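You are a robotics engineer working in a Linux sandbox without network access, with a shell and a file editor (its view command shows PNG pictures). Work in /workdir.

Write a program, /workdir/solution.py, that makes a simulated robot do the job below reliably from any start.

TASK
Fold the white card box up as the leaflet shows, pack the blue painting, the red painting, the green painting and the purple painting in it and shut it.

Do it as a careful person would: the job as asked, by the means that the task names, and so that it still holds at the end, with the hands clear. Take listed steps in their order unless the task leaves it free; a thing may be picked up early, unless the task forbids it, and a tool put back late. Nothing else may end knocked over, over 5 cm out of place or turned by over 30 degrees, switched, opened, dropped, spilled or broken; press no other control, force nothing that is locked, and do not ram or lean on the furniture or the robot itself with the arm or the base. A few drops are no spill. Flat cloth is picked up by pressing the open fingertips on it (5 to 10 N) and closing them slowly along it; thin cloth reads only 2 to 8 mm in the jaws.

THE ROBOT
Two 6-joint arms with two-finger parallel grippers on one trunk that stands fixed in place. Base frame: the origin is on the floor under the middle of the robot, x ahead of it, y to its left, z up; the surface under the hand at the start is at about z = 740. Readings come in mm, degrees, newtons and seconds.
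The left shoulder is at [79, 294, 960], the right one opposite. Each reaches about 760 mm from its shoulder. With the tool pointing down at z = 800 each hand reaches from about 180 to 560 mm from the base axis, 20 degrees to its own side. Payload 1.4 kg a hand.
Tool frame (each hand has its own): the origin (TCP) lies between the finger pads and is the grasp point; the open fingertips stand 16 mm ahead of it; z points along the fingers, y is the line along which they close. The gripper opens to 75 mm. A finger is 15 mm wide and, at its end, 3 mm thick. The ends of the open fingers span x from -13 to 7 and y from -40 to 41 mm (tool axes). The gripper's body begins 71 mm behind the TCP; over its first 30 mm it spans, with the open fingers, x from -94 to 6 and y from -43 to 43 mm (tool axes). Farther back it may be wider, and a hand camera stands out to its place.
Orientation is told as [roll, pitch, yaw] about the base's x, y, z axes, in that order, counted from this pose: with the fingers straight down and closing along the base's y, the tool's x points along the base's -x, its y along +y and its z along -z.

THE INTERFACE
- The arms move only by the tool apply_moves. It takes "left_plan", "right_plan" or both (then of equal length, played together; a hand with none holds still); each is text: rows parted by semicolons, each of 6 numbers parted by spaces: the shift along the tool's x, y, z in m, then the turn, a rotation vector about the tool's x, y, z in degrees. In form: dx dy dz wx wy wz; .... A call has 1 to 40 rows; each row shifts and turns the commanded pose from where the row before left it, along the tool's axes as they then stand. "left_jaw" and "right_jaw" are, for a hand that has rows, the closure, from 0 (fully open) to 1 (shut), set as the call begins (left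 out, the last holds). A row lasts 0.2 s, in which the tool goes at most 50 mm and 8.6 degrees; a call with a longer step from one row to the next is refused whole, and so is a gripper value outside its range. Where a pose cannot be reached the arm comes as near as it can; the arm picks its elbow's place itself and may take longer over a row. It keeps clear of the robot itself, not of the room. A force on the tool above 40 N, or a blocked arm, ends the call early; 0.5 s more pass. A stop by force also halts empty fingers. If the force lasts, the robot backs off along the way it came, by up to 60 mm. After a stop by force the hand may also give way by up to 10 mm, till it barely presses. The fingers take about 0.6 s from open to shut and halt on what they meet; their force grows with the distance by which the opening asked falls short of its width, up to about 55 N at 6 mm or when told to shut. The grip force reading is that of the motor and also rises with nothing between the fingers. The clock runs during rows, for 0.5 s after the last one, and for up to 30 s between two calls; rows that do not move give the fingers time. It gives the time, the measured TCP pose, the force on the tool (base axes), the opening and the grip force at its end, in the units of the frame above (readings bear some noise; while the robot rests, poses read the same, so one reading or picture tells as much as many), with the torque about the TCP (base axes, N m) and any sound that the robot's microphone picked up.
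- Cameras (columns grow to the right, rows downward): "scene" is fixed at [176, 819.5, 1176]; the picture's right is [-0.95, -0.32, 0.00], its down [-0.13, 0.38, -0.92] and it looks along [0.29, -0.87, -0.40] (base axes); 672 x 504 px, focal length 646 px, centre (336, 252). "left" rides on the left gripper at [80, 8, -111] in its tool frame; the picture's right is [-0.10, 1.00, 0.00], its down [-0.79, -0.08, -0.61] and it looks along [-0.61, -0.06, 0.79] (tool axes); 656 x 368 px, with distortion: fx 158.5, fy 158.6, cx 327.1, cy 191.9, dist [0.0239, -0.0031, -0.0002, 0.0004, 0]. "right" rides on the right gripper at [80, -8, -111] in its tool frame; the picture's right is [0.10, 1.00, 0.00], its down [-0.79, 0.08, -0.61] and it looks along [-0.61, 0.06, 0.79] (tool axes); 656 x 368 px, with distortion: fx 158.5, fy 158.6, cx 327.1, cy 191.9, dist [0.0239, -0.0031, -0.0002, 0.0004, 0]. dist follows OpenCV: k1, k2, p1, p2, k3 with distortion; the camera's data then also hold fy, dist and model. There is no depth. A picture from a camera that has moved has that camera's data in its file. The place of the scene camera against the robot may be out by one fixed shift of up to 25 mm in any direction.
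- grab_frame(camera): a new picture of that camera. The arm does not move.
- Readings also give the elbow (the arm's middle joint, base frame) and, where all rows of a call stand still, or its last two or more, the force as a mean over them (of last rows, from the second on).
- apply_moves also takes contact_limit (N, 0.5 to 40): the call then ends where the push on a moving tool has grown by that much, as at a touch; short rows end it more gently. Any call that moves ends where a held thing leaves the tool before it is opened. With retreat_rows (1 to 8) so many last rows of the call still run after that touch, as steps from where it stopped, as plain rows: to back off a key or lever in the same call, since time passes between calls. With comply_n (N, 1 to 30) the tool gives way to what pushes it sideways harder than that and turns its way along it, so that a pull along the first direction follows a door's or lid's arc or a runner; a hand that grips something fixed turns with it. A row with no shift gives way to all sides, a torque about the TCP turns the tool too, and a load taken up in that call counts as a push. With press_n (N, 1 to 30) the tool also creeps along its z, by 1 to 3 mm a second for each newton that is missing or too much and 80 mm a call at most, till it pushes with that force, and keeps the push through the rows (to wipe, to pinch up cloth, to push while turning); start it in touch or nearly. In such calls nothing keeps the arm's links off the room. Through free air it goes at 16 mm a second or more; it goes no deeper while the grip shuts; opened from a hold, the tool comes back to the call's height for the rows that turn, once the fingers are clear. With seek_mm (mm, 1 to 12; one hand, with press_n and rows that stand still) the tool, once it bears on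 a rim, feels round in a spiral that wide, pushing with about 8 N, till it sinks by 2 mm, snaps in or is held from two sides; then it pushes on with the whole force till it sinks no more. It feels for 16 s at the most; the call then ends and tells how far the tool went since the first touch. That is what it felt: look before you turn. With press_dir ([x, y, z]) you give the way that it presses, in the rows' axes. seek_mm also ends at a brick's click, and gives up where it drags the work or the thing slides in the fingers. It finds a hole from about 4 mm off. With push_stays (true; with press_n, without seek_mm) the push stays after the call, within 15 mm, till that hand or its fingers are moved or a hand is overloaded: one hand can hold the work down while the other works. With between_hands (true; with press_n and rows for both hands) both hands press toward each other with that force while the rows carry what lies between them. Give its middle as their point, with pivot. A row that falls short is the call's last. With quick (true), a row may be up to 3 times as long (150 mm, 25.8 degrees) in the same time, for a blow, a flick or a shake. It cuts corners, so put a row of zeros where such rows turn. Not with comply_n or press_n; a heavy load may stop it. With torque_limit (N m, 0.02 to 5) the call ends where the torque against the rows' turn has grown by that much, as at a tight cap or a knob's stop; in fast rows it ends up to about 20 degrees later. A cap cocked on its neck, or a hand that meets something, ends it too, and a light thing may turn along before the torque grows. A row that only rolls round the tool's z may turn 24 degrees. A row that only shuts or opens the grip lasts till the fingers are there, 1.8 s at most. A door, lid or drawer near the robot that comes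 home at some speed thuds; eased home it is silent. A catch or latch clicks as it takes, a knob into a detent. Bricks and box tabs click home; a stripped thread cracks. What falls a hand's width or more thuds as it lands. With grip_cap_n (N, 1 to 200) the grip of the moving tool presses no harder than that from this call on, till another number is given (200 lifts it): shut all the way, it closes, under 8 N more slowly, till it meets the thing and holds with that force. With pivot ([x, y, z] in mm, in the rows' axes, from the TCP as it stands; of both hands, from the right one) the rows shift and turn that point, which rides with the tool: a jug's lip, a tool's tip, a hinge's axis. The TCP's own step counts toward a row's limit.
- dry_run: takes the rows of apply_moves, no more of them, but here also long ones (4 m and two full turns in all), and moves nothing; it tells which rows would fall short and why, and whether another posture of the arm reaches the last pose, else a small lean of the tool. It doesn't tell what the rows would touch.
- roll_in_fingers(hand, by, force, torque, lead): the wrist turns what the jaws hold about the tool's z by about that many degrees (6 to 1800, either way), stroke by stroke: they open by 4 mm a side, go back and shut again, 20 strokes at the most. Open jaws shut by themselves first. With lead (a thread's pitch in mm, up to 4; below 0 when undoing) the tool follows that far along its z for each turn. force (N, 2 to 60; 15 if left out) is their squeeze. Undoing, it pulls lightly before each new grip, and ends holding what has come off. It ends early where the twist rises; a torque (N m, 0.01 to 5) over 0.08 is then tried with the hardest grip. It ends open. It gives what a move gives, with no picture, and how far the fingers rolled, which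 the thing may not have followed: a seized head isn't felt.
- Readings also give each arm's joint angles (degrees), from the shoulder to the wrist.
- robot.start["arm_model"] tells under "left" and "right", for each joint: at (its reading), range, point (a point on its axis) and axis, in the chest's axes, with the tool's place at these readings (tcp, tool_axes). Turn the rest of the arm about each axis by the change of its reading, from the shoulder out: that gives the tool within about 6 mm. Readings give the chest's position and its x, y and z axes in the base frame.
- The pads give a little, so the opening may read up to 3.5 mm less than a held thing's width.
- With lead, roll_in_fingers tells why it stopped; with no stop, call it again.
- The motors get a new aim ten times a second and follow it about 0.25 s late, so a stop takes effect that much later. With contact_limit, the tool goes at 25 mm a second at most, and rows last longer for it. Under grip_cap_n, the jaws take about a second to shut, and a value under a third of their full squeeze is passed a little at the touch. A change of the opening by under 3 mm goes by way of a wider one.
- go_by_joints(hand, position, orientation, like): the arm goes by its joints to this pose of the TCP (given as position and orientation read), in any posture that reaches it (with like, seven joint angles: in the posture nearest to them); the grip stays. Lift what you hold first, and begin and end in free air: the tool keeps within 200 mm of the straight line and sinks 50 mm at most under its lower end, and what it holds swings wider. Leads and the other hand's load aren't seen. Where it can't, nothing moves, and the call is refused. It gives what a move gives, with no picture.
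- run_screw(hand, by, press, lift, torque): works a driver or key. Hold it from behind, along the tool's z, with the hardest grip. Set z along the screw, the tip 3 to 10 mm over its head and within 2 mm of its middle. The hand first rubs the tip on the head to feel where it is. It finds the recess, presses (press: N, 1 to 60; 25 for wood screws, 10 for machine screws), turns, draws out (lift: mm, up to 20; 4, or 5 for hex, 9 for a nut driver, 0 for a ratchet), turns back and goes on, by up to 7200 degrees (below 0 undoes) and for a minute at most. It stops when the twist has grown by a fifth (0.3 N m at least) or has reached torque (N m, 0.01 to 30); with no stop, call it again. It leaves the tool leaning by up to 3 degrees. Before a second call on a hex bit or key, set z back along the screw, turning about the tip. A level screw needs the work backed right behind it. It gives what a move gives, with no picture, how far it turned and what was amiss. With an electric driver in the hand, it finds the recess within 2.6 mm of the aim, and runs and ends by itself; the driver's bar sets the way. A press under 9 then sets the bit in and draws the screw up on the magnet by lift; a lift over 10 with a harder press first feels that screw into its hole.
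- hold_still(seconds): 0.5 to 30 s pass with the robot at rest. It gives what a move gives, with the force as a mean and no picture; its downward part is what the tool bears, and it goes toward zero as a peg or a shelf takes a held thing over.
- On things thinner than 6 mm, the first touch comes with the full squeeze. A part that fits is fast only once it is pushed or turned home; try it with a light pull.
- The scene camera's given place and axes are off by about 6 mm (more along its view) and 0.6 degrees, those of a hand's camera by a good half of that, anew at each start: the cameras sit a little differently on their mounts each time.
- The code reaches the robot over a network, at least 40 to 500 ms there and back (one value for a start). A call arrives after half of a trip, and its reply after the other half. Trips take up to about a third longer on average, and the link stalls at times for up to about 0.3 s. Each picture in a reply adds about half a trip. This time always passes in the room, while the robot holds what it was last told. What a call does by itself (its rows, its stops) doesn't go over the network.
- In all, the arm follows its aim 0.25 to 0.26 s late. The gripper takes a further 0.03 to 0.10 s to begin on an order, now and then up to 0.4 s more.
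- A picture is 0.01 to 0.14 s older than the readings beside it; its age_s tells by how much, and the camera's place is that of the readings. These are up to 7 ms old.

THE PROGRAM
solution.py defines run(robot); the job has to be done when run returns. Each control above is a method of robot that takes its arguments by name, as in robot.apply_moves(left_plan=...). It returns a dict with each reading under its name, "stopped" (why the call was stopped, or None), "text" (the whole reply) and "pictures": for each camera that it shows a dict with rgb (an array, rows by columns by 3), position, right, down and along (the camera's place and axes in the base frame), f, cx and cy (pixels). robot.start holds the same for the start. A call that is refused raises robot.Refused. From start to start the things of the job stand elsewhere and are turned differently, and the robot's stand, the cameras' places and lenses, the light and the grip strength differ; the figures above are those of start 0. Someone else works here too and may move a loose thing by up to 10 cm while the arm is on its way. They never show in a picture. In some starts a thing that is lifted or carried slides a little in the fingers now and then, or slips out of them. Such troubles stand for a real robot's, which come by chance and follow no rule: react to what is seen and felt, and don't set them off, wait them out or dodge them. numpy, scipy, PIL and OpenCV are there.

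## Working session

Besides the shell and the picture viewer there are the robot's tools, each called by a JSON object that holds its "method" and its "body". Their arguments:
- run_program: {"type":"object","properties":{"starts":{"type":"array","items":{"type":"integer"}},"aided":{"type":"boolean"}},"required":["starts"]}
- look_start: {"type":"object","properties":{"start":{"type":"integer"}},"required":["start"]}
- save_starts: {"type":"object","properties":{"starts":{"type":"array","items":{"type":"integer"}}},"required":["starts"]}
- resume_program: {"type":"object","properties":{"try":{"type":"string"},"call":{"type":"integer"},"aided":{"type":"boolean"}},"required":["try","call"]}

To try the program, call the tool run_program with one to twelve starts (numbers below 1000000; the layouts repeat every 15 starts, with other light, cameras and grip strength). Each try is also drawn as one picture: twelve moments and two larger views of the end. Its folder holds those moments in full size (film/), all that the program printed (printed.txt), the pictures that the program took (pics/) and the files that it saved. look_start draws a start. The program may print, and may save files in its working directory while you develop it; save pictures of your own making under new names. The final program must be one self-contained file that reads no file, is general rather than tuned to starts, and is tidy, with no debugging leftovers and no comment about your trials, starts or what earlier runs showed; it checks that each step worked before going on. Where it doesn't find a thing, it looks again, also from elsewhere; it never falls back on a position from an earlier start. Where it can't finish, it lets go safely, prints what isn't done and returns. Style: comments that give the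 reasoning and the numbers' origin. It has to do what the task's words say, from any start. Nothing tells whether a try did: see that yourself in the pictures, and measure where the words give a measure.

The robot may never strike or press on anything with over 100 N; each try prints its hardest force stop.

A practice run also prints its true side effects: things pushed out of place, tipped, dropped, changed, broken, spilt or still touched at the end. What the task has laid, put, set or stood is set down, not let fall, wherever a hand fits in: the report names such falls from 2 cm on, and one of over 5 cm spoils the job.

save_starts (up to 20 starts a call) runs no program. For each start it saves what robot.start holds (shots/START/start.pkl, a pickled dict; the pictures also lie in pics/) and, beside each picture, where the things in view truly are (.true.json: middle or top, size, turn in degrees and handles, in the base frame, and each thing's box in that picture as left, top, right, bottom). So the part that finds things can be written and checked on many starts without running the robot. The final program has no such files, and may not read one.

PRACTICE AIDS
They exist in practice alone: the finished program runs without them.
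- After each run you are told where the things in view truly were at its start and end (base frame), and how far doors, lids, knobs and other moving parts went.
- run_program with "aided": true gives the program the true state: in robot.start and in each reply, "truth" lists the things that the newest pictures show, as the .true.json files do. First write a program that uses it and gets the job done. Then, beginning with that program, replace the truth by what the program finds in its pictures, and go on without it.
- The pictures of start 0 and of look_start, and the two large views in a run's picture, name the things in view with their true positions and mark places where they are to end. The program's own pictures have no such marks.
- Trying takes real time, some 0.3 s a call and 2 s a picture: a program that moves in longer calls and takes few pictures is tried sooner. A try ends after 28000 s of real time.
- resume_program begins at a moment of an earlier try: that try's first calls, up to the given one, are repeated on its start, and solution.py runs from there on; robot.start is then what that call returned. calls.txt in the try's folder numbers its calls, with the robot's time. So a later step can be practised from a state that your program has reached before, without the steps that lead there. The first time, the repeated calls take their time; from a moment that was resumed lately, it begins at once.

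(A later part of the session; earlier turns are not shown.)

```bash
cd /workdir/dev; sed -n 1,290p p_fold.py
```

```text
# ---------------------------------------------------------------- folding

def unit(deg):
    return np.array([np.cos(np.radians(deg)), 0.0, np.sin(np.radians(deg))])


def on_lid(wall, lid, r):
    """A point on the outside of the lid, r beyond its crease (r < 0: on the back wall), in the frame of the back wall's crease."""
    slope = wall + lid * (r > 0)
    return CARD / 2 * (Z + unit(slope - 90)) + 43.3 * unit(wall) + r * unit(slope)


def behind(wall):
    """Where shut fingertips touch the back wall's outside, just under its top."""
    return CARD / 2 * Z + 39 * unit(wall) + np.interp(wall, [40, 80], [6, 4]) * unit(wall - 90)


class Station:
    """A hand at work across a crease. Its frame has x outward over the flat panel, y along the crease and z up."""

    def __init__(self, arm, frame, gap, flip, pitch=0.0):
        self.arm, self.frame, self.gap, self.flip, self.pitch = arm, frame, gap, flip, pitch

    def pose(self, p, lean=0.0, finger=1.0):
        """The outer (1) or inner (-1) fingertip at p, the fingers pointing inward by `lean` degrees."""
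        R = rot(Y, lean) @ rot(Z, 90 + 180 * self.flip) @ rot(Y, -self.pitch) @ DOWN
        corner = 6.0 * np.clip(self.pitch / 5, -1, 1)
        return self.frame @ tf(R, p - R @ [corner, (1 if self.flip else -1) * finger * self.gap / 2, 0])

    def tip(self, finger=1.0):
        corner = 6.0 * np.clip(self.pitch / 5, -1, 1)
        return ap(inv(self.frame) @ self.arm.pose, [corner, (1 if self.flip else -1) * finger * self.gap / 2, 0])

    def at(self, p, lean=0.0, push=(0, 0, 0), finger=1.0):
        T = self.pose(np.asarray(p, float), lean, finger)
        force = self.frame[:3, :3] @ push
        return T, np.r_[force, np.cross(ap(self.frame, p) - T[:3, 3], force)]


def station(arm, frame, gap, places, pitch=0.0):
    """The way round, and the least change of pitch, at which the arm reaches all these (place, lean)."""
    def merit(s):
        room = min(arm.room(s.pose(np.array(p, float), *rest)) for p, *rest in places)
        return min(room, 10) - 0.1 * abs(s.pitch - pitch) + 0.01 * min(room, 40)
    return max((Station(arm, frame, gap, flip, p) for flip in (False, True) for p in range(-10, 36, 5)), key=merit)


SIDES, WINGS, EARS, HEELS = ((name + 'R', name + 'L') for name in ('side', 'wing', 'ear', 'heel'))
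COVER = ('lid', 'flap', *WINGS)
LOOKOUTS = [{hand: tool([x, -y * SIGN[hand], TABLE + 150], turn * SIGN[hand], pitch) for hand in HANDS}
            for x, y, turn, pitch in ((350, 270, 0, 0), (540, 250, 0, 15), (430, 110, 20, 5), (480, 370, -15, 10), (300, 200, 0, -15))]
OVERVIEWS = [(-10, 90, 35), (60, 110, 80), (-70, 130, 10)]


def gone(A, B, reach):
    """How far a thing of this reach has gone from one pose to the other, at its worst end."""
    return np.linalg.norm(A[:2, 3] - B[:2, 3]) + reach * np.radians(abs(wrap(yaw_of(A) - yaw_of(B))))


class Bench:
    """What is known of the box and the paintings, and the looks that keep it true."""

    def __init__(self, robot):
        self.rig = Rig(robot)
        self.B, self.angles, self.unsure, self.hidden = None, dict.fromkeys(CREASES, 0.0), [], ()
        self.paintings, self.packed, self.held, self.cracked, self.tries = {}, [], None, set(), collections.Counter()
        self.clicked, self.bend = False, 46.0

    def calibrate(self):
        for lookout in (None, *LOOKOUTS):
            if lookout:
                self.rig.travel(lookout)
            view, C, support = max(((view, *find_blank(view)) for view in map(self.rig.look, HANDS)), key=lambda sighting: sighting[2])
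            if support:
                self.B = survey(self.rig, level_pose(view.pose, C))
                return
        raise Trouble('the flat box is not to be seen')

    def travel(self, goals, jaws=None):
        self.rig.travel(goals, jaws, self.standing())

    def expect(self, **angles):
        """Notes where the work in hand should leave these creases; the next look tells where it has."""
        self.angles.update(angles)
        self.unsure.append(tuple(angles))
        self.tries.update(list(angles))
        self.cracked -= set(angles)

    def gapes(self, name):
        """Whether a fingertip fits under the panel's edge."""
        return name in self.cracked or self.angles[name] > 10

    def look(self):
        """Finds the box and its unsure creases, from where the hands are or else from above. Tells whether the hands have stayed."""
        found = False
        for k, overview in enumerate((None, *OVERVIEWS)):
            if overview:
                self.look_down(*overview)
            fit = track([self.rig.look(hand) for hand in HANDS], self.B, self.angles, self.unsure, self.hidden)
            if fit.found > 50 and fit.share > 0.6 - 0.04 * k and fit.doubt < 2.5:
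                known = {name: fit.angles[name] for name in CREASES if fit.shows(name, self.angles[name])}
                self.B, self.angles, found = fit.B, {**self.angles, **known}, True
                self.unsure = [group for group in self.unsure if not set(group) <= set(known)]
                if not self.unsure:
                    break
        self.unsure = []
        if not found:
            raise Trouble('the box is not to be seen')
        return k == 0

    def look_down(self, ahead, aside, turn):
        if self.held:
            self.let_go()
        F = placed(self.B, self.angles)
        rims = {name: ap(T, rim) for name, T, rim in zip(NAMES, F, RIMS)}
        middle = np.mean([rims[name].mean(0) for name in ['floor'] + [group[0] for group in self.unsure]], 0)
        height = max(TABLE + 115, max(rim[:, 2].max() for rim in rims.values()) + 30)
        goals = {}
        for hand in HANDS:
            G = tool([middle[0] + ahead, middle[1] - aside * SIGN[hand], height], turn * SIGN[hand], 5)
            goals[hand] = self.rig.reachable(hand, G, goals.get(other(hand)))
        self.travel(goals, dict.fromkeys(HANDS, 75))

    def approach(self, goals, jaws):
        """Flies to poses that were planned for the box, and makes sure from there that it is still where it was."""
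        planned = self.B
        self.travel(goals, jaws)
        stayed = self.look()
        if gone(planned, self.B, 150) > 4.5:
            raise Moved
        if not stayed:
            self.travel(goals, jaws)

    def under(self, P):
        """The height of what a painting at P lies on: the bench, the tray's floor or a packed painting."""
        if (np.abs(ap(inv(self.B), P[:3, 3])[:2]) > [90, 68]).any():
            return TABLE
        return max([TABLE + CARD] + [self.paintings[name][2, 3] + PAINTING[2] for name in self.packed if gone(P, self.paintings[name], 0) < 35])

    def notice(self, colours, least=0.5):
        """Notes those of these paintings that the hands' cameras see well."""
        views = [self.rig.look(hand) for hand in HANDS]
        for colour in colours:
            quality, P, view = max(((*find_painting(view, colour), view) for view in views), key=lambda sighting: sighting[0])
            if quality > 0.2 and self.under(P) > TABLE:
                quality, P = find_painting(view, colour, self.under(P), P[:2, 3], (60, 60))
            if quality > least:
                self.paintings[colour] = P

    def seek(self, colour):
        """Looks for a painting from where the hands are and then from each lookout, noting any other one that is missing."""
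        for least, lookout in itertools.product((0.5, 0.3), (None, *LOOKOUTS)):
            if colour in self.paintings:
                break
            if lookout:
                self.travel(lookout, dict.fromkeys(HANDS, 75))
            self.notice(set(HUES) - set(self.paintings) if least > 0.4 else [colour], least)
        if colour not in self.paintings:
            raise Trouble('the %s painting is not to be seen' % colour)
        return self.paintings[colour]

    def crease(self, name, along=0.0):
        parent, point, axis = PANELS[name][:3]
        flat = tf(np.array([np.cross(Z, axis), -axis, Z]).T, np.array([*point, 0]) + np.abs(axis) * along)
        return self.B @ frames(self.angles)[parent] @ flat

    def spots(self, frame, across, along):
        """A grid of places in a crease's frame, in the floor's coordinates."""
        return [ap(inv(self.B) @ frame, [u, v, 0])[:2] for u in across for v in along]

    def nearer(self, frame):
        """The hand on whose side the frame's x points."""
        return 'left' if frame[1, 0] > 0 else 'right'

    def standing(self, coming=(), names=NAMES):
        """For each of these panels that stands up, now or at one of the `coming` sets of angles: the move into its frame, and its bounds there."""
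        out = {}
        for change in ({}, *coming):
            for name, F in frames({**self.angles, **change}).items():
                outline = np.array(PANELS[name][3])
                if name in names and ap(F, np.c_[outline, 0 * outline[:, 0]])[:, 2].max() > 15:
                    out[name, F.tobytes()] = (inv(self.B @ F), np.r_[outline.min(0), CARD / 2], np.r_[outline.max(0), CARD / 2])
        return list(out.values())

    def let_go(self):
        holder, T, push = self.held
        self.held = None
        self.rig.move({holder: [(T, 0.1 * push), shifted(T, 8 * Z), shifted(T, 20 * Z)]}, mm=5)
        self.rig.move({holder: shifted(T, 70 * Z)}, mm=15)

    def back_off(self):
        """Takes the load off the hands, opens what they may grip and draws them out along their fingers."""
        self.held = None
        poses = {hand: self.rig[hand].pose for hand in HANDS}
        with contextlib.suppress(Trouble):
            self.rig.move(poses, {hand: min(75, self.rig[hand].width + 14) for hand in HANDS}, rest=1, grip_cap_n=200)
        poses = {hand: self.rig.reachable(hand, shifted(T, 12 * Z), room=0) for hand, T in poses.items()}
        with contextlib.suppress(Trouble):
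            self.rig.move(poses, mm=6)
        for hand, T in poses.items():
            rise = np.clip(TABLE + 120 - T[2, 3], 0, 70)
            ways = [self.rig.reachable(hand, shifted(T, rise * way)) for way in (-T[:3, 2], Z, Z + 0.5 * X)]
            with contextlib.suppress(Trouble):
                self.rig.move({hand: max(ways, key=lambda G: min(self.rig[hand].room(G), 2))})


class Folder(Bench):
    """The ways in which the two hands work the card."""

    def stance(self, hand, poses, busy, force, coming):
        """Of these poses for a pressing hand, the one with most room to the other arm on its way, the joints' ends and the walls."""
        arm, worker, push, panels = self.rig[hand], self.rig[other(hand)], -force * np.r_[Z, 0, 0, 0], self.standing(coming)
        busy = [(worker.joints(T)[0], effort) for T, effort in map(waypoint, busy)]
        busy = np.vstack([balls(worker.hand, q + share * worker.effort(q, effort) / STIFFNESS) for q, effort in busy for share in {0, effort.any()}])
        radii = BALLS[:, 4:] + np.resize(BALLS[:, 4], len(busy))

        def merit(T):
            q, room = arm.joints(T)
            if room < 3:
                return room - 100
            told, (raised, spare) = q + arm.effort(q, push) / STIFFNESS, arm.joints(shifted(T, 70 * Z))
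            gaps = [(cdist(balls(hand, j), busy) - radii).min() for j in (q, told, raised)]
            room = min(room, spare, inverse(hand, forward(hand, told)[0])[1])
            least = min(*gaps, 3 * room, trunk_room(hand, told), trunk_room(hand, raised), 45, 25 + 100 * (arm.hardest(T) / force - 1))
            return min(least, 2 * hand_room(T, 0, panels) - 7) + 10 * -T[2, 2]

        def polished(T):
            for step in (10, 10, 5, 5, 2.5):
                turned = [nudge(T, np.r_[step * way, 0, 0, 0]) for way in (X, -X, Y, -Y, Z, -Z)]
                T = max([T] + [G for G in turned if G[2, 2] < -0.85], key=merit)
            return T
        T = max(map(polished, sorted(poses, key=merit)[-4:]), key=merit)
        return shifted(T, Z * (6 * abs(T[2, 0]) + 3 * abs(T[2, 1])))

    def bear_down(self, hand, T, force):
        force = min(force, self.rig[hand].hardest(T))
        push = -force * np.r_[Z, 0, 0, 0]
        self.rig.move({hand: [shifted(T, 20 * Z), shifted(T, 3 * Z)]}, mm=9)
        self.rig.move({hand: [(T, push * 2 / force), (T, push)]}, mm=3)
        self.held = (hand, T, push)

    def begin(self, hand, gap, path, spots, force=20.0, coming=()):
        """Brings a hand to the start of its path, and presses the other one's shut fingers on one of the spots."""
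        holder = other(hand)
        tilts = [np.eye(3)] + [rot(rot(Z, a + yaw_of(self.B)) @ X, lean) for a in range(0, 360, 45) for lean in (15, 28)]
        heading = np.degrees(np.arctan2(*(self.B[:3, 3] - arm_base(holder))[1::-1]))
        T = self.stance(holder, (tf(tilt @ rot(Z, heading + turn) @ DOWN, ap(self.B, [*spot, CARD])) for spot in spots for turn in range(-90, 91, 30) for tilt in tilts), path, force, coming)
        self.approach({hand: path[0], holder: shifted(T, 60 * Z)}, {hand: gap, holder: 0})
        self.bear_down(holder, T, force)

    def work(self, hand, path, jaws=None, **options):
        """Moves one hand while the other leans against half of its sideways push."""
        path = path if isinstance(path, list) else [path]
        holder, T, push = self.held
        for way in (path, path[-1:], path[-1:]):
            with contextlib.suppress(Slip):
                return self.rig.move({hand: way, holder: [(T, push - np.r_[0.5 * w[1][:2], 0, 0, 0, 0]) for w in way]}, None if jaws is None else {hand: jaws}, **options)

    def sweep(self, s, place, need, start, end):
        """Pushes a panel round its crease, aiming a short stride ahead of the fingertip and as hard as it takes.

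        For the angle a, place(a) gives the tip's place and the hand's lean, and need(a) the expected force. Returns the angle reached.
        """
        a, extra, tries = start, np.zeros(3), 0
        while a < end - 5 and tries < 4:
            aim = min(end, a + np.interp(a, [10, 70], [13, 20]))
            p, lean = place(aim)
            T, push = s.at(p, lean, need((a + aim) / 2) + extra)
            self.work(s.arm.hand, (T, s.arm.bearable(s.arm.joints(T)[0], push, stuck=True)), mm=5, deg=4, rest=1)
            tip = s.tip()
            passed = [b for b in np.arange(start, aim + 40) if (tip - place(b)[0]) @ need(b) >= 0]
            reached = max(passed, default=start)
            extra = (0.5 if reached > a + 8 else 0.9) * extra + [0.14, 0, 0.3] * (p - tip) + (reached <= a + 2) * unit(a + 90)
            a, tries = (reached, 0) if reached > a + 2 else (a, tries + 1)
        return a

    def crack(self, name, opposite, edge, width, along=0.0, top=33.0, squeeze=8.0):
        """Holds one panel flat and lifts the edge of the opposite one, so that the card between turns up."""
        frame, reach, lean = self.crease(opposite, along), edge + width, 8
        hand = self.nearer(frame)

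        def arc(a, squeeze, out=0.0):
            return s.at((reach + out) * unit(a) - width * X, lean, min(a / 15, 1) * 250 / reach * unit(a + 90) - squeeze * unit(a))
        s = station(self.rig[hand], frame, 45, [((edge + 10, 0, 0), lean), (reach * unit(top) - width * X, lean)])
        self.begin(hand, s.gap, [s.pose([edge + 9, 0, 50], lean), arc(0, squeeze), arc(top, squeeze)], self.spots(frame, [-width - 0.4 * edge], [0]), 16)
        self.rig.move({hand: [s.at([edge + 9, 0, 20], lean), s.at([edge + 9, 0, 5], lean)]}, mm=9)
        self.rig.move({hand: s.at([edge + 9, 0, 0], lean, -2.5 * Z)}, mm=3)
        self.work(hand, s.at([edge, 0, 0], lean, -4 * Z - 4 * X), mm=3, rest=1)
```

```bash
cd /workdir/dev; sed -n 291,559p p_fold.py
```

```text
        self.work(hand, s.at([edge, 0, 0], lean, -4 * Z - squeeze * X), mm=3)
        reached = 0.0
        for a, pace in ((0.06, 3), (0.3, 7), (0.52, 8), (0.75, 8), (1, 8)):
            self.work(hand, arc(a * top, squeeze), mm=pace)
            x, _, z = s.tip() + width * X
            if np.hypot(x, z) < reach - 18:
                self.work(hand, s.at((x - width, 0, z + 15), lean), mm=10)
                break
            reached = np.degrees(np.arctan2(z, x))
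        else:
            self.work(hand, [arc(0.7 * top, squeeze), arc(0.4 * top, squeeze), arc(0.35 * top, 0, 3), arc(0.35 * top, 0, 16)], mm=10)
        self.let_go()
        if reached < 22:
            raise Trouble('the card slipped off the fingertip')
        self.angles[name] = 6.0
        self.cracked.add(name)

    def fold(self, name, edge, strength, end, spots, along=0.0, firm=0.0, upright=5.0):
        """Scoops up a cracked panel, lets it spring back, and presses it over to `end` degrees, the last part harder by `firm` newtons."""
        frame, first = self.crease(name, along), self.angles[name]
        hand = self.nearer(frame)

        def ramp(a):
            """The panel's edge rides up the finger's pad. The tip stays low, so that it cannot slip over the edge."""
            pad = np.clip(a + 3, 58, 90 - upright)
            return CARD / 2 * (Z - unit(a + 90)) + edge * unit(a) - np.interp(a, [5, 22, 55], [3, 4.5, edge - 15]) * unit(max(pad, a)), 90 - pad

        def wedge(a):
            return np.interp(a, [35, 60], [1.8, 1.1]) * strength * unit(np.interp(a, [15, 35, 84], [152, 166, 176]))

        def place(a):
            return CARD / 2 * (Z - unit(a + 90)) + np.interp(a, [100, 130], [edge - 11, edge - 9]) * unit(a), np.interp(a, [95, 140], [22, 31])

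        def need(a):
            """The push grows as the crease is bent from its rest: a full push in free air would swing the soft wrist over the edge."""
            bent = np.clip((a - first) / (0.67 * first + 13), 0.1, 1)
            return (bent * strength + np.interp(a, [end - 18, end], [0, firm])) * unit(np.interp(a, [55, 180], [150, 260]))
        s = station(self.rig[hand], frame, 30, [((edge + 9, 0, 0), 32), ramp(84), place(end)])
        above = s.pose([edge + 9, 0, 50], 32) if first < 40 else s.pose(place(first)[0] + [14, 0, 40], 22)
        self.begin(hand, s.gap, [above, s.at(*ramp(84), wedge(84)), s.at(*place(90), need(90)), s.at(*place(end), need(end)), s.pose(place(0.45 * end)[0] + [10, 0, 40], 22)], spots)
        self.expect(**{name: first})
        if first < 40:
            self.rig.move({hand: [s.at([edge + 9, 0, 20], 32), s.at([edge + 9, 0, 5], 32)]}, mm=9)
            self.rig.move({hand: s.at([edge + 9, 0, 0.5], 32, -3 * Z)}, mm=3)
            self.work(hand, s.at([edge - 3, 0, 0.5], 32, -(strength + 2) * X - 3 * Z), mm=3.5, rest=1)
            reached = self.sweep(s, ramp, wedge, 8, 86)
            if reached < 45:
                raise Trouble('the fingertip did not get under the card')
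            first = 0.6 * reached - 6
            self.work(hand, [s.at(*ramp(reached - 20), 0.3 * wedge(reached)), s.at(*ramp(first))], mm=6)
        self.work(hand, s.at(place(first)[0] + 12 * X - 2 * Z, 22), mm=8)
        reached = self.sweep(s, place, need, first, end)
        if reached > 160:
            self.work(hand, s.at(*place(end), need(end)), rest=1)
        self.angles[name] = 0.6 * reached - 7
        back = [s.at(*place(a), 0.5 * need(a) * max(0, 1 - k / 3)) for k, a in enumerate(np.arange(reached - 18, 0.45 * reached, -18))]
        p = place(0.45 * reached)[0]
        self.work(hand, back + [s.at(p, 22), s.at(p + 40 * Z + 10 * X, 22)], mm=7)
        self.let_go()

    def tuck(self, name, end=164.0):
        """Grips an ear and turns it about its crease until it nearly meets its side wall."""
        side, (_, y), axis = PANELS[name][:3]
        frame = self.crease(side)
        hand, r = self.nearer(frame), 44 if name in EARS else 41
        way = np.sign(y * frame[:3, 1] @ self.B[:3, 1])
        s = Station(self.rig[hand], frame, 0, way < 0, 15)
        flat, wall = s.pose(np.array([2.0, way * (abs(y) + r), 23]), 4), self.B @ frames({side: 86})[side]

        def turned(e):
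            return wall @ about(axis, e, [0, y, CARD / 2]) @ inv(wall) @ flat
        first = self.angles[name]
        spots = self.spots(frame, [-125, -150], -way * np.array([0, 35])) + self.spots(frame, [-125, -150, -170], -way * np.array([-140, 105, 140]))
        self.begin(hand, 30, [shifted(turned(first), 45 * Z)] + [turned(e) for e in np.linspace(first, end, 9)] + [turned(92) @ tf(None, -50 * Z)], spots, 15)
        self.expect(**{name: 0.6 * end - 13})
        self.rig.move({hand: turned(first)}, mm=9)
        self.rig.move({hand: turned(first)}, {hand: 0}, rest=3, grip_cap_n=25)
        self.rig.move({hand: [turned(e) for e in np.linspace(first, end, 12)[1:]]}, mm=8, deg=7.5, rest=2)
        self.rig.move({hand: [turned(e) for e in np.linspace(end, 92, 6)[1:]]}, mm=8, deg=7.5)
        self.drop_wall(hand, turned(92))
        self.let_go()

    def take_wall(self, s, moves=(), spots=None):
        """Grips the wall at a station, with the other hand holding one of the spots if any are given; returns the hand's pose."""
        hand, G = s.arm.hand, s.pose(np.array([2 + s.gap / 2, 0, 18]), 4)
        if spots:
            self.begin(hand, s.gap, [shifted(G, 50 * Z)] + [M @ G for M in moves], spots)
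        else:
            self.approach({hand: shifted(G, 50 * Z), other(hand): PARK[other(hand)]}, {hand: s.gap})
        self.rig.move({hand: G}, mm=8)
        self.rig.move({hand: G}, {hand: 0}, rest=4, grip_cap_n=20)
        return G

    def handle(self, moves, hands=HANDS, sides=SIDES, along=0.0):
        """The station at a side wall from which an arm best follows these moves of the box, clear of a raised lid, and its joints' room."""
        def room(s):
            G = s.pose(np.array([2 + s.gap / 2, 0, 18]), 4)
            spare = min(s.arm.room(T) for T in [shifted(G, 50 * Z)] + [M @ G for M in moves] + [shifted(moves[-1] @ G, 50 * Z)])
            return min(spare, hand_room(G, 0, cover) - 8, hand_room(shifted(G, 50 * Z), s.gap, cover) - 8)
        cover = self.standing(names=COVER)
        options = [Station(self.rig[hand], self.crease(side, along), 36, flip, pitch) for hand in hands for side in sides for flip in (False, True) for pitch in (0, 12, 24)]
        s = max(options, key=lambda s: min(room(s), 25) - 0.4 * s.pitch)
        return s, room(s)

    def drop_wall(self, hand, G):
        self.rig.move({hand: G}, {hand: 30}, rest=1, grip_cap_n=200)
        self.rig.move({hand: G @ tf(None, -50 * Z)}, mm=12)

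    def drawn_in(self, B):
        """This place of the box, drawn back until the card is clear of the leaflet's stand and the racks at the bench's far side."""
        far = max(ap(T, rim)[:, 0].max() for T, rim in zip(placed(B, self.angles), RIMS))
        return slid(B, (min(0, 682 - far), 0, 0))

    def carry(self, target):
        """Slides the box toward the target by a side wall; only half of a wide turn if no arm reaches all the way."""
        moves = [np.eye(4)] + [self.drawn_in(blend(self.B, target, k / 6)) @ inv(self.B) for k in range(1, 7)]
        s, room = self.handle(moves, along=-25.0 * (self.angles['back'] > 15))
        if room < 5 and abs(wrap(yaw_of(target) - yaw_of(self.B))) > 30:
            return self.carry(self.drawn_in(blend(self.B, target, 0.5)))
        G, arm = self.take_wall(s), s.arm
        path = [shifted(M @ G, 6 * Z) for M in moves]
        self.rig.move({arm.hand: path}, mm=10, deg=3.5)
        self.B, aim = target, path[-1]
        for _ in range(3):
            if gone(arm.pose, path[-1], 100) < 8:
                break
            aim = slid(aim, np.clip(0.8 * np.r_[(path[-1] - arm.pose)[:2, 3], wrap(yaw_of(path[-1]) - yaw_of(arm.pose))], -8, 8))
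            self.rig.move({arm.hand: aim})
        self.B = level_pose(arm.pose, inv(target) @ path[-1])
        self.drop_wall(arm.hand, shifted(aim, -5 * Z))

    def drag(self, target):
        """Slides the flat blank to the target under a fingertip of each hand."""
        M, spot, poses = target @ inv(self.B), np.array([-12, 0, CARD]), {}
        for frame in map(self.crease, SIDES):
            hand = self.nearer(frame)
            poses[hand] = station(self.rig[hand], frame, 0, [(spot, 12), (spot + 50 * Z, 12)]).pose(spot, 12)
        self.approach({hand: shifted(T, 55 * Z) for hand, T in poses.items()}, dict.fromkeys(HANDS, 0))
        self.rig.move({hand: [shifted(T, 20 * Z), shifted(T, 4 * Z)] for hand, T in poses.items()}, mm=9)
        self.rig.move({hand: (T, -6 * Z) for hand, T in poses.items()}, mm=3)
        ways = {hand: (M @ T - T)[:3, 3] for hand, T in poses.items()}
        self.rig.move({hand: (M @ T, 2 * ways[hand] / (np.linalg.norm(ways[hand]) + 5) - 6 * Z) for hand, T in poses.items()}, mm=7, rest=1)
        self.B = target
        self.rig.move({hand: [M @ T, shifted(M @ T, 60 * Z)] for hand, T in poses.items()}, mm=10)

    def heave(self, name, spots, hand, side, along, top=34.0):
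        """Holds a panel flat at one of the spots and turns the tray up about that panel's crease, by a side wall."""
        frame = self.crease(name)
        moves = [frame @ about(Y, a, CARD / 2 * Z) @ inv(frame) for a in (0, top / 2, top)]
        G = self.take_wall(self.handle(moves, [hand], [side], along)[0], moves, spots)
        lever = np.linalg.norm(ap(inv(frame), G[:3, 3])[[0, 2]])

        def turned(a):
            M = frame @ about(Y, a, CARD / 2 * Z) @ inv(frame)
            return M @ G, (M[:3, 2] * (260 / lever + 0.4) + M[:3, :3] @ frame[:3, 0]) * min(a / 15, 1)
        self.work(hand, [turned(a * top) for a in (0.33, 0.67, 1)], mm=8, deg=3, rest=1)
        self.work(hand, [turned(a * top) for a in (0.67, 0.4)] + [(turned(0.3 * top)[0], np.zeros(3))], mm=8, deg=3)
        self.let_go()
        self.rig.move({hand: G}, mm=6, deg=3)
        self.drop_wall(hand, G)
        self.angles[name] = 0.4 * top - 7
        self.cracked.add(name)

    def front_station(self):
        frame = self.crease('front')
        hand = self.nearer(frame)
        s = station(self.rig[hand], frame, 30, [((100, 0, 0), 15), ((0, 0, 80), 5), ((45, 0, 15), -15)])
        s.frame = shifted(frame, 8 * s.pose(np.zeros(3))[:3, 0] * [1, 1, 0])
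        return s, hand

    def hold_for_front(self, s, path):
        self.begin(s.arm.hand, s.gap, path, [(x, y) for x in (-40, 0, 40) for y in (35, 50)])

    def crease_roll(self):
        """Lifts the front upright, grips its end and swings it back down, so that the wall's top creases bend; then presses them flat."""
        (s, hand), edge = self.front_station(), 91.3
        self.hold_for_front(s, [s.pose([edge + 10, 0, 50], 15), s.pose([0, 0, 80], 8), s.pose([15, 0, 58], 0), s.pose([34, 0, 3], -25, -1), s.pose([-20, 0, 50], 20, -1), s.pose([0, 0, 5], 0)])
        self.expect(front=14, top=44)
        self.rig.move({hand: [s.at([edge + 10, 0, 20], 15), s.at([edge + 10, 0, 2], 15)]}, mm=8)
        for part in ((6,), (18, 30), (42, 54), (66, 78)):
            self.work(hand, [s.at(edge * unit(a) - [2.5, 0, min(10, 4 + a / 2)], np.interp(a, [50, 90], [15, 8]), min(a / 18, 1) * 2.6 * unit(a + 90) - np.interp(a, [30, 70], [3.5, 0]) * unit(a)) for a in part], mm=6, rest=1)
        s.gap = 16

        def bent(front, lean, force):
            return s.at(1.5 * Z + 34 * unit(front) + 1.5 * unit(front + 90), lean, force * unit(0.7 * front - 90), -1)
        self.work(hand, s.at([-8, 0, 60], 4, -3 * X, -1), s.gap, mm=6)
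        self.work(hand, s.at([-6, 0, 35], 0, -2 * X, -1), mm=6)
        s.gap = 20
        self.work(hand, [bent(*p) for p in ((72, -6, 1.5), (60, -12, 4), (45, -16, 8), (30, -20, 11), (15, -24, 13), (0, -25, 15))], s.gap, mm=4, rest=1)
        s.gap = 40
        self.work(hand, [bent(10, -5, 5), bent(25, 5, 0), s.at([25, 0, 50], 15, finger=-1), s.at([35, 0, 85], 20, finger=-1)], s.gap, mm=7)

    def roll_front(self):
        """Sweeps the inner wall over with the inner fingertip, the outer finger following to back the front wall, and pinches the two."""
        s, hand = self.front_station()

        def touch(front, bend, r=26.0):
            return 1.5 * Z + 43.2 * unit(front) + 6.5 * unit(front + min(bend - 8, 90)) + r * unit(front + bend) + np.interp(bend, [60, 120], [4.5, 1.5]) * unit(front + bend - 90)

        def prop(front):
            return CARD / 2 * (Z + unit(front - 90)) + 36 * unit(front)
        front, bend = self.angles['front'], self.bend
        sharp = bend > 60
        s.gap, first = (72, (prop(front) + 16 * X, 52, 1)) if sharp else (40, (touch(front, bend) + 18 * X, 20, -1))
        path = [shifted(s.pose(*first), 45 * Z), s.pose(*first), s.pose(prop(88), 22), s.pose([-20, 0, 5], 0, -1)]
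        if self.held:
            self.rig.move({hand: path[0]}, {hand: s.gap})
        else:
            self.hold_for_front(s, path)
        self.rig.move({hand: path[1]}, mm=9)
        self.rig.heard = ''
        self.expect(front=51, inner=bend - 47)
        self.angles['top'] = 47
        if sharp:
            for front, s.gap, lean, force in ((62, 72, 50, 1.5), (78, 66, 45, 3.5), (89, 50, 36, 4.5)):
                self.work(hand, s.at(prop(front), lean, -force * X), s.gap, mm=4, rest=1)
        else:
            for front, least, r, lean, force, way in ((45, 52, 20, 20, 2, 185), (68, 54, 17, 20, 3.6, 200), (88, 56, 18, 22, 5, 212), (90, 69, 24, 24, 6, 226)):
                self.work(hand, s.at(touch(front, max(bend, least), r), lean, force * unit(way), -1), mm=4, rest=1)
        s.gap = 40
        self.work(hand, s.at(touch(90, 85, 28), 22, 7 * unit(243), -1), s.gap, mm=4, rest=1)
        for least, lean, force in ((103, 16, 8), (107, 14, 11), (112, 12, 15), (112, 12, 20)):
            self.work(hand, s.at(touch(90, least, 29), lean, force * unit(least + 152), -1), mm=4, rest=1)
            if s.tip(-1)[2] < 42:
                break
        self.bend = np.interp(s.tip(-1)[2], [20, 45], [72, 52])
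        self.pinch_front(s, hand, 3 if s.tip(-1)[2] < 32 else force - 5)

    def pinch_front(self, s, hand, press):
        s.gap = 32
        self.work(hand, [s.at([1.5, 0, z], lean, -press * Z - 2.5 * X) for z, lean in ((31, 6), (25, 0))], s.gap, mm=4, rest=1)
        if s.tip(-1)[2] > 41.5:
            raise Trouble('the inner wall does not go down')
        s.gap, self.bend = 15, 90
        self.work(hand, s.at([1.5, 0, 22], 0, -8 * Z - 2 * X), 0, mm=4, rest=3)
        if s.arm.width < 5:
            raise Trouble('the inner wall slipped out of the fingers')
        self.seat_front(s, hand)

    def reseat_front(self):
        s, hand = self.front_station()
        self.hold_for_front(s, [s.pose([5, 0, 80], 0), s.pose([1.5, 0, 5], 0)])
        self.expect(front=self.angles['front'], inner=self.angles['inner'])
        self.rig.heard = ''
        self.work(hand, [s.at([5, 0, z], 0) for z in (55, 35)], mm=7)
        self.seat_front(s, hand)

    def seat_front(self, s, hand):
        """Squeezes the two walls at their foot, slides the lightly shut fingers down them until the tabs click, and presses these home."""
        s.gap = 29
        self.work(hand, [s.at([1.5, 0, z], 0, -press * Z - X) for z, press in ((20, 7), (5, 5))], s.gap, mm=4, rest=1)
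        s.gap = 9.5
        self.work(hand, s.at([1.5, 0, 6], 0, -X), 0, mm=4, rest=3)
        for height, squeeze in ((16, 9), (19, 8), (22, 8), (25, 7), (25, 6)):
            self.work(hand, s.at([1.5, 0, height], 0, 5 * Z), 0, mm=3, rest=2, grip_cap_n=squeeze)
            self.work(hand, s.at([1.5, 0, 3], 0, -18 * Z), 0, mm=3, rest=2, grip_cap_n=18)
            if 'click' in self.rig.heard:
                break
        wall, s.gap = s.tip(0)[0], 22
        self.work(hand, [s.at([wall, 0, z], 0, finger=0) for z in (6, 60)], s.gap, mm=9, grip_cap_n=200)
        s.gap = 4
        self.work(hand, [s.at([wall - 2, 0, z], 0, -press * Z, 0) for z, press in ((56, 0), (48, 1), (46, 26))], s.gap, mm=3, rest=1)
        self.work(hand, [s.at([wall - 2, 0, z], 0, finger=0) for z in (46, 75)], mm=8)
        self.let_go()
        self.clicked = 'click' in self.rig.heard
        if self.clicked:
            self.unsure = []
            self.angles.update(top=82, inner=98)
            self.expect(front=89.5)
```

```bash
cd /workdir/dev; cat p_paint.py p_lid.py p_job.py
```

```text
# A painting's size, measured from pictures, and the band of hue (degrees) in which each one's marbling lies.
PAINTING = np.array([70.0, 50.0, 16.0])
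CORNERS = np.array(list(itertools.product((-0.5, 0.5), (-0.5, 0.5), (0, 1)))) * PAINTING
HUES = {'blue': (195, 245), 'red': (-14, 14), 'green': (68, 165), 'purple': (255, 335)}


def find_painting(view, colour, foot=TABLE, middle=(480, 0), half=(250, 460)):
    """How well a painting that lies at the height `foot`, within `half` of `middle`, is seen (0 to 1), and its pose.

    Its marbling is of its hue and of white, never as brown as the bench, so its outline is laid over as much of those as it
    can cover. More of its hue or of deep shade just round it tells of some other thing, and counts against it.
    """
    hue, saturation, value = cv2.split(cv2.cvtColor(cv2.GaussianBlur(view.rgb, (0, 0), 0.7), cv2.COLOR_RGB2HSV))
    (low, high), free = HUES[colour], view.black == 0
    own = (((hue - low) % 360 < high - low) & (saturation > 0.22) & (value > 0.2 * view.level) & free).astype(np.float32)
    brown = (np.abs(hue - 36) < 16) & (saturation > 0.26) & (saturation < 0.65)
    worth = np.where(own, 0.75, np.where(brown, -1.25, -0.15) * free).astype(np.float32)
    amiss = 2 * own + ((value < 0.3 * view.level) & free) * np.float32(0.4)
    # Candidates are where its hue is dense in a plan view. What is seen at a glancing angle is too coarse to tell.
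    P = level_grid(middle, half, 4, foot + PAINTING[2])
    dense = cv2.blur(view.sample(own, view.project(P), 0), (13, 13))
    dense[np.linalg.norm(P - view.pose[:3, 3], axis=2) > 2.6 * (view.pose[2, 3] - foot)] = 0

    def covered(place, image=worth, scale=1.0):
        """The image's sum over the outline of a painting at this place."""
        hull = cv2.convexHull(view.project(ap(place, CORNERS * scale)).astype(np.float32))[:, 0]
        corner, size = np.floor(hull.min(0)).astype(int), np.ceil(np.ptp(hull, axis=0)).astype(int) + 2
        mask = np.zeros(size[::-1], np.uint8)
        cv2.fillConvexPoly(mask, np.round((hull - corner) * 16).astype(np.int32), 255, cv2.LINE_AA, 4)
        return (cv2.warpAffine(image, np.c_[np.eye(2), -corner], tuple(size), flags=cv2.INTER_NEAREST) * (mask / 255)).sum()

    def fitted(place):
        def score(x):
            return covered(slid(place, x))
        rough = max((climb(score, np.array([0.0, 0, yaw]), (8, 4), 2) for yaw in (0, 60, 120)), key=score)
        return slid(place, climb(score, rough, (2, 1), 2))
    best = (0.0, None)
    for _ in range(3):
        if dense.max() < 0.2:
            break
        peak = P.reshape(-1, 3)[dense.argmax()] - PAINTING[2] * Z
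        dense[np.linalg.norm(P - peak, axis=2) < 70] = 0
        place = fitted(tf(None, peak))
        ring = covered(place, amiss, 1.7) - covered(place, amiss, 1.1)
        quality = (covered(place, own - brown) - ring) / max(150, covered(place, np.ones_like(own)))
        if quality > best[0] and (np.abs(place[:2, 3] - middle) < half).all():
            best = (quality, place)
    return best

    def raise_back(self, end=88.0):
        """Lifts the lid, drives the shut fingers along the bench under the back wall's top and pushes it up."""
        frame = self.crease('back')
        hand = self.nearer(frame)
        s = station(self.rig[hand], frame, 0, [((215, 0, 6), 52), (on_lid(10, 40, 100), 52), ((40, 0, 3), 50), (behind(end), 50)])
        self.begin(hand, 0, [s.pose([215, 0, 56], 52), s.pose(on_lid(10, 40, 100), 52), s.pose(behind(end), 50)], [(0, 0), (0, -10), (0, -20)], coming=[{'back': a, 'lid': 30} for a in np.linspace(40, end, 7)])
        self.expect(back=38, lid=17)
        self.rig.move({hand: s.pose([215, 0, 8], 52)}, mm=8)
        self.work(hand, s.at([180, 0, 7], 52, -1.5 * X), mm=5)
        self.work(hand, [s.at(on_lid(wall, lid, r), 52, force * unit(wall + lid + 90)) for wall, lid, r, force in ((2, 12, 128, 1), (6, 30, 118, 1.2), (9, 50, 100, 1.4), (10, 62, 80, 1.8), (10, 63, 45, 2.5), (10, 60, 25, 2.5))], mm=7)
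        self.work(hand, [s.at([58, 0, 12], 50, -X), s.at([56, 0, 2], 50, -X - Z)], mm=6, rest=1)
        self.work(hand, s.at([42, 0, 2], 50, -4 * X - 2 * Z), mm=3, rest=1)
        self.push_back(s, end)

    def push_back(self, s, end):
        hand = s.arm.hand
        self.sweep(s, lambda a: (behind(a), 50), lambda a: np.interp(a, [14, 50], [4, 5.5]) * unit(max(140, a + 90)), 5, end)
        self.work(hand, [s.at(behind(65), 50, 2 * unit(155)), s.at(behind(45), 50), s.at([70, 0, 25], 52), s.at([130, 0, 45], 52), s.at([150, 0, 90], 45)], mm=7)
        self.let_go()

    def shut(self):
        """One hand props the front wall while the other brings the back wall and the lid over; then the first tucks the flap in."""
        back, front = self.crease('back'), self.crease('front')
        rear = self.nearer(back)
        fore, wall, lid = other(rear), self.angles['back'], self.angles['lid']
        first = on_lid(wall, lid, 47)
        k = station(self.rig[rear], back, 57, [((200, 0, 110), 52, -1), (first, 52, -1), (on_lid(90, 84, 42), 40, -1), (on_lid(90, 90, 42), 30, -1)])
        f = station(self.rig[fore], front, 0, [((30, 0, 80), 45), ((4, 0, 28), 45), ((20, 0, 31), 8)])
        self.approach({rear: k.pose([200, 0, 110], 52, -1), fore: f.pose([30, 0, 80], 45)}, {rear: k.gap - 2, fore: 0})
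        self.expect(back=wall, lid=lid)
        self.rig.move({rear: [k.pose(first + 70 * X, 52, -1), k.pose(first + 12 * X, 52, -1)], fore: [f.pose([15, 0, 25], 45), f.pose([6, 0, 22], 45)]}, mm=9)
        for b, a, r, force, lean in ((0.7 * wall + 27, lid + 6, 47, 0.8, 52), (0.35 * wall + 58, lid + 13, 46, 1.6, 50), (90, lid / 2 + 32, 45, 2.7, 46), (90, 58, 44, 3.7, 44), (90, 73, 43, 4.6, 42), (90, 84, 42, 6, 40)):
            push = force * unit(max(180, b + a + 80))
            self.rig.move({rear: k.at(on_lid(b, a, r), lean, push, -1), fore: f.at([3.5, 0, 22], 45, push[0] * X)}, mm=5, rest=1)
            if k.tip(-1)[2] > on_lid(b, a, r)[2] + 18:
                raise Trouble('the lid does not come down')
        self.rig.move({rear: k.at(on_lid(90, 84, 42), 40, -7 * Z, -1), fore: f.at([10, 0, 22], 45)}, mm=4)
        self.rig.move({fore: [f.at([45, 0, 25], 40), f.at([36, 0, 29], 8)]}, mm=9)
        self.tuck_flap(k, f)
        self.angles.update(back=88, lid=94, flap=85)

    def tuck_flap(self, k, f):
        rear, fore = k.arm.hand, f.arm.hand
        prop = k.tip()
        for x, z, lean, force, lift, press in ((22, 30, 8, 0, 0, 7), (17, 30, 8, 1.5, 0, 6), (13, 38, 8, 2.5, 3, 4), (7, 48, 9, 3, 6, 3), (-2, 50, 12, 3.5, 8, 2.5), (-10, 50, 15, 4, 9, 2.5), (-12, 50, 16, 4.5, 9, 2.5)):
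            slid = k.tip()[0] - 1.5
            self.rig.move({fore: f.at([x - slid, 0, z], lean, -force * X), rear: k.at(prop, 40 + lift, -press * Z - 0.6 * force * X)}, mm=4, rest=1)
        for lift, press in ((5, 7), (1, 10), (-2, 12)):
            slid = k.tip()[0] - 1.5
            self.rig.move({fore: f.at([-9 - slid, 0, 50], 17, -4 * X + Z), rear: k.at(prop, 40 + lift, -press * Z - 2.5 * X)}, mm=4, deg=3, rest=1)
        self.rig.move({fore: [f.at([8, 0, 56], 17), f.at([50, 0, 80], 17)], rear: k.at(prop, 38, -12 * Z)}, mm=6)
        self.rig.move({rear: k.at(prop, 36, -13 * Z)}, mm=4, rest=1)
        self.rig.move({rear: [k.at(prop + 3 * X, 40), k.at([20, 0, 60], 40), k.at([60, 0, 120], 30)]}, mm=8)

    def grasp(self, P, target):
        """The hand and its poses for taking a painting from P and leaving it at the target, leaning no more than the reach asks."""
        def best_way_round(hand, T, pitch, roll):
            ways = [T @ tool([0, 0, 3 + 6 * unit(abs(pitch))[2] + 25 * unit(abs(roll))[2]], flip, pitch, roll) for flip in (0, 180)]
            return [(min(self.rig[hand].room(shifted(G, h * Z)) for h in (0, 50)), G) for G in ways]

        def option(hand, pitch, roll):
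            (a, G), (b, end) = (max(best_way_round(hand, T, pitch, roll), key=lambda way: way[0]) for T in (P, target))
            clear = min(hand_room(shifted(T, h * Z), 62, cover) for T in (G, end) for h in (0, 50))
            return min(a, b, 6) + 0.3 * min(clear, 18) - 0.08 * abs(pitch) - 0.5 * abs(roll), hand, G, end
        hand, cover = 'left' if P[1, 3] + target[1, 3] > 0 else 'right', self.standing(names=COVER)
        return max((option(hand, p, r) for p in range(-30, 41, 5) for r in range(-12, 13, 4)), key=lambda o: o[0])[1:]

    def sight(self, hand, colour, P, within):
        """Looks for a painting near P; it counts as lost unless it is seen."""
        quality, seen = find_painting(self.rig.look(hand), colour, P[2, 3], P[:2, 3], (within, within))
        if quality < 0.28:
            raise Trouble('the %s painting is not where it was' % colour)
        self.paintings[colour] = seen if abs(wrap(yaw_of(seen) - yaw_of(P))) < 90 else slid(seen, (0, 0, 180))
        return self.paintings[colour]

    def shift_painting(self, colour, target):
        """Takes a painting to the target. Lest it slip, it flies low, and rises only to pass over the tray's wall."""
        P = self.seek(colour)
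        del self.paintings[colour]
        hand, G, end = self.grasp(P, target)
        arm, boxed = self.rig[hand], P[2, 3] > TABLE + 1
        self.travel({hand: shifted(G, 55 * Z), other(hand): PARK[other(hand)]}, {hand: 62 if boxed else 72})
        seen = self.sight(hand, colour, P, 150)
        if gone(P, seen, 40) > 20:
            raise Moved
        G = seen @ inv(P) @ G
        self.rig.move({hand: shifted(G, 20 * Z)}, mm=10)
        self.rig.settle(hand, within=1.5)
        self.rig.move({hand: G}, mm=6)
        del self.paintings[colour]
        (low, high), (beside, above) = ([shifted(T, Z * (height + TABLE - Q[2, 3])) for height in (27, 53)] for T, Q in ((G, P), (end, target)))
        x, x_from = (ap(inv(self.B), Q[:3, 3])[0] for Q in (target, P))
        out = self.B[:3, 0] * (150 * np.sign(x_from) - x)
        way = [high, above] if boxed else [low, beside] if target[2, 3] < TABLE + 1 else [low, shifted(beside, out), shifted(above, out), above]
        try:
            self.rig.move({hand: G}, {hand: 0}, rest=4, grip_cap_n=25)
            for k, T in enumerate(way + [None]):
                if abs(arm.width - 47) > 5:
                    raise Trouble('the %s painting is not in the fingers' % colour)
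                self.set_down(hand, end) if T is None else self.rig.fly({hand: T}) if k == 1 else self.rig.move({hand: T})
        except Trouble:
            if abs(arm.width - 47) < 5:
                self.rig.fly({hand: way[0]}, over=high[2, 3])
                self.set_down(hand, G)
            raise
        self.sight(hand, colour, target, 70)

    def set_down(self, hand, G):
        self.rig.move({hand: [shifted(G, 4 * Z), (G, -2 * Z)]}, mm=6)
        self.rig.move({hand: G}, {hand: 60}, rest=1, grip_cap_n=200)
        self.rig.move({hand: shifted(G, 55 * Z)}, mm=12)


# ---------------------------------------------------------------- the job

STACKS = {'blue': (-33, 3), 'red': (33, 3), 'green': (-33, 19), 'purple': (33, 19)}


class Job(Folder):
    """The steps in the leaflet's order. Each takes the next piece of its work in hand, and returns True when none is left."""

    def there(self, x, y, yaw, mm=14, deg=6):
        """Whether the box is at this place; if not, it is taken there."""
        target = flat_pose(x, y, yaw)
        ease = np.interp(self.tries[x, y, yaw], [1, 4], [1, 2.2])
        if gone(self.B, target, 0) < mm * ease and abs(wrap(yaw_of(self.B) - yaw)) < deg * ease:
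            return True
        self.tries[x, y, yaw] += 1
        (self.carry if max(self.angles[name] for name in SIDES) > 60 else self.drag)(target)
        return False

    def short(self, name, good, enough):
        """Whether a crease wants more work. After two goes at it, less will do."""
        return self.angles[name] < (good if self.tries[name] < 2 else enough)

    def find_box(self):
        if self.B is not None:
            return True
        self.calibrate()

    def make_room(self):
        for colour in STACKS:
            self.seek(colour)
        for colour, P in sorted(self.paintings.items(), key=lambda item: -abs(item[1][1, 3])):
            if np.abs(ap(P, CORNERS)[:, 1]).min() < 330:
                return self.shift_painting(colour, self.free_spot(colour))
        return True

    def free_spot(self, colour):
        """A place at the side of the bench, clear of the blank and with room for the fingers between the other paintings."""
        P = self.paintings[colour]
        others = np.array([Q[:3, 3] for name, Q in self.paintings.items() if name != colour])
        card = np.vstack([ap(T, rim) for T, rim in zip(placed(self.B, self.angles), RIMS)])

        def merit(spot):
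            room = min(cdist([spot], others).min() - 105, cdist([spot], card).min() - 75, 0)
            return 10 * room - 0.3 * abs(spot[0] - 375) - 0.2 * np.linalg.norm(spot - P[:3, 3])
        return tf(None, max((np.array([x, 375 * np.sign(P[1, 3]), TABLE]) for x in range(365, 586, 10)), key=merit))

    def raise_pair(self, names, edge, width, along, strength, end, low):
        """The next move in raising two opposite panels: both are cracked before either is folded, if they can be."""
        for name, opposite in (names, names[::-1]):
            if not self.gapes(name) and self.angles[opposite] < 15:
                return self.crack(name, opposite, edge, width, along)
        name = low[0]
        self.fold(name, edge, strength, end, self.spots(self.crease(name, along), np.array([-36, -42, -48]) - width / 2, [0]), along, 10)
        self.unsure += [(panel,) for panel in names if panel != name and self.angles[panel] > 15]

    def raise_sides(self):
        low = [name for name in SIDES if self.short(name, 81, 74)]
        if not low:
            return True
        if any(map(self.gapes, SIDES)) or self.there(400, 0, 90 * np.sign(yaw_of(self.B)), 70, 22):
            self.raise_pair(SIDES, 43.1, 183, 0, 4.0, 154 + 2 * min(self.tries[low[0]], 1), low)
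            for side, *ears in zip(SIDES, EARS, HEELS):
                if side == low[0] and self.angles[side] > 60:
                    self.angles.update(dict.fromkeys(ears, -15.0))
                    self.unsure += [(ear,) for ear in ears]

    def turn_ears(self):
        for ear, heel, place in (('earR', 'heelR', (432, 55, -138)), ('earL', 'heelL', (432, -55, -42))):
            for name, end, good, enough in ((ear, 164, 78, 70), (heel, 175, 87, 83)):
                if self.short(name, good, enough):
                    return self.there(*place) and self.tuck(name, end)
        return True

    def lock_front(self):
        if self.angles['front'] > 82 and (self.clicked or self.tries['reseat'] > 2):
            self.angles.update(front=89.5, top=82, inner=98, sideR=89, sideL=89, earR=89.6, earL=89.6)
            self.hidden = ('front', 'top', 'inner', *SIDES, *EARS)
            return True
        if self.clicked:
            self.clicked, self.angles['top'] = False, 47
            self.expect(front=51, inner=50)
        elif self.angles['front'] > 82:
            if self.there(385, -50, 5, 25, 10):
                self.tries['reseat'] += 1
                self.reseat_front()
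        elif not self.gapes('front') and self.angles['top'] < 25:
            if self.there(412, 85, -52):
                self.heave('front', [(30, -86), (45, -86)], 'left', 'sideL', 20)
        elif self.held or self.there(385, -50, 5):
            self.roll_front() if self.angles['top'] > 25 else self.crease_roll()

    def raise_wings(self):
        low = [name for name in WINGS if self.short(name, 86, 80)]
        if not low:
            return True
        if self.there(310, 0, -90, 20):
            self.raise_pair(WINGS, 35.2, 174, 189, 4.4, 174, low)

    def raise_flap(self):
        if not self.short('flap', 38, 30):
            return True
        if not self.there(430, -180, 18, 20, 8):
            return
        if self.gapes('flap'):
            return self.fold('flap', 35.7, 3.6, 100, [(x, 160) for x in (-30, 0, 30)], upright=22)
        self.heave('flap', [(x, 254) for x in (-30, 0, 30)], 'right', 'sideL', 20, 42)

    def crease_back(self):
        if not self.short('back', 28, 20):
            return True
        if self.there(430, -180, 18, 25, 10):
            self.raise_back()

    def pack(self):
        for colour, (x, z) in STACKS.items():
            if colour not in self.packed:
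                if self.there(420, 0, -90, 25, 10):
                    target = self.B @ tf(rot(Z, 90), [x, 2, z])
                    self.shift_painting(colour, target)
                    if gone(self.paintings[colour], target, 35) < 20:
                        self.packed.append(colour)
                return
        return True

    def close(self):
        if self.angles['back'] > 78 and self.angles['back'] + self.angles['lid'] > 174:
            return True
        if self.angles['flap'] > 75:
            self.expect(back=self.angles['back'], lid=self.angles['lid'])
            self.expect(flap=52)
        elif self.there(400, -40, 0, 18):
            self.shut()

    def finish(self, step, goes):
        """Repeats a step until it has nothing left to do, looking at the box after each go."""
        troubled = False
        for _ in range(goes):
            try:
                if troubled:
                    self.recover()
                    troubled = False
                if (step in (self.find_box, self.pack, self.close) or self.make_room()) and step():
                    return
                if step != self.make_room:
                    self.look()
            except Moved:
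                pass
            except Trouble as trouble:
                print('Trying again, as %s.' % trouble)
                troubled = True
        raise Trouble('it did not work in %d goes' % goes)

    def recover(self):
        self.back_off()
        if self.B is not None:
            self.look()
            self.notice(set(HUES) - set(self.packed))


def run(robot):
    job = Job(robot)
    steps = [('find the box', job.find_box, 4), ('move the paintings aside', job.make_room, 14), ('fold the side walls up', job.raise_sides, 18),
             ('turn the ears in', job.turn_ears, 22), ('roll the front wall over', job.lock_front, 20), ('fold the wings up', job.raise_wings, 18),
             ('fold the flap up', job.raise_flap, 12), ('crease the back wall', job.crease_back, 8), ('pack the paintings', job.pack, 18),
             ('shut the box', job.close, 10)]
    for k, (_, step, goes) in enumerate(steps):
        try:
            job.finish(step, goes)
        except (Trouble, Moved, robot.Refused) as trouble:
            print('Not done: %s (%s).' % ('; '.join(what for what, _, _ in steps[k:]), trouble))
            break
    else:
        print('The box is folded, packed and shut.')
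    job.travel(PARK, dict.fromkeys(HANDS, 75))
```

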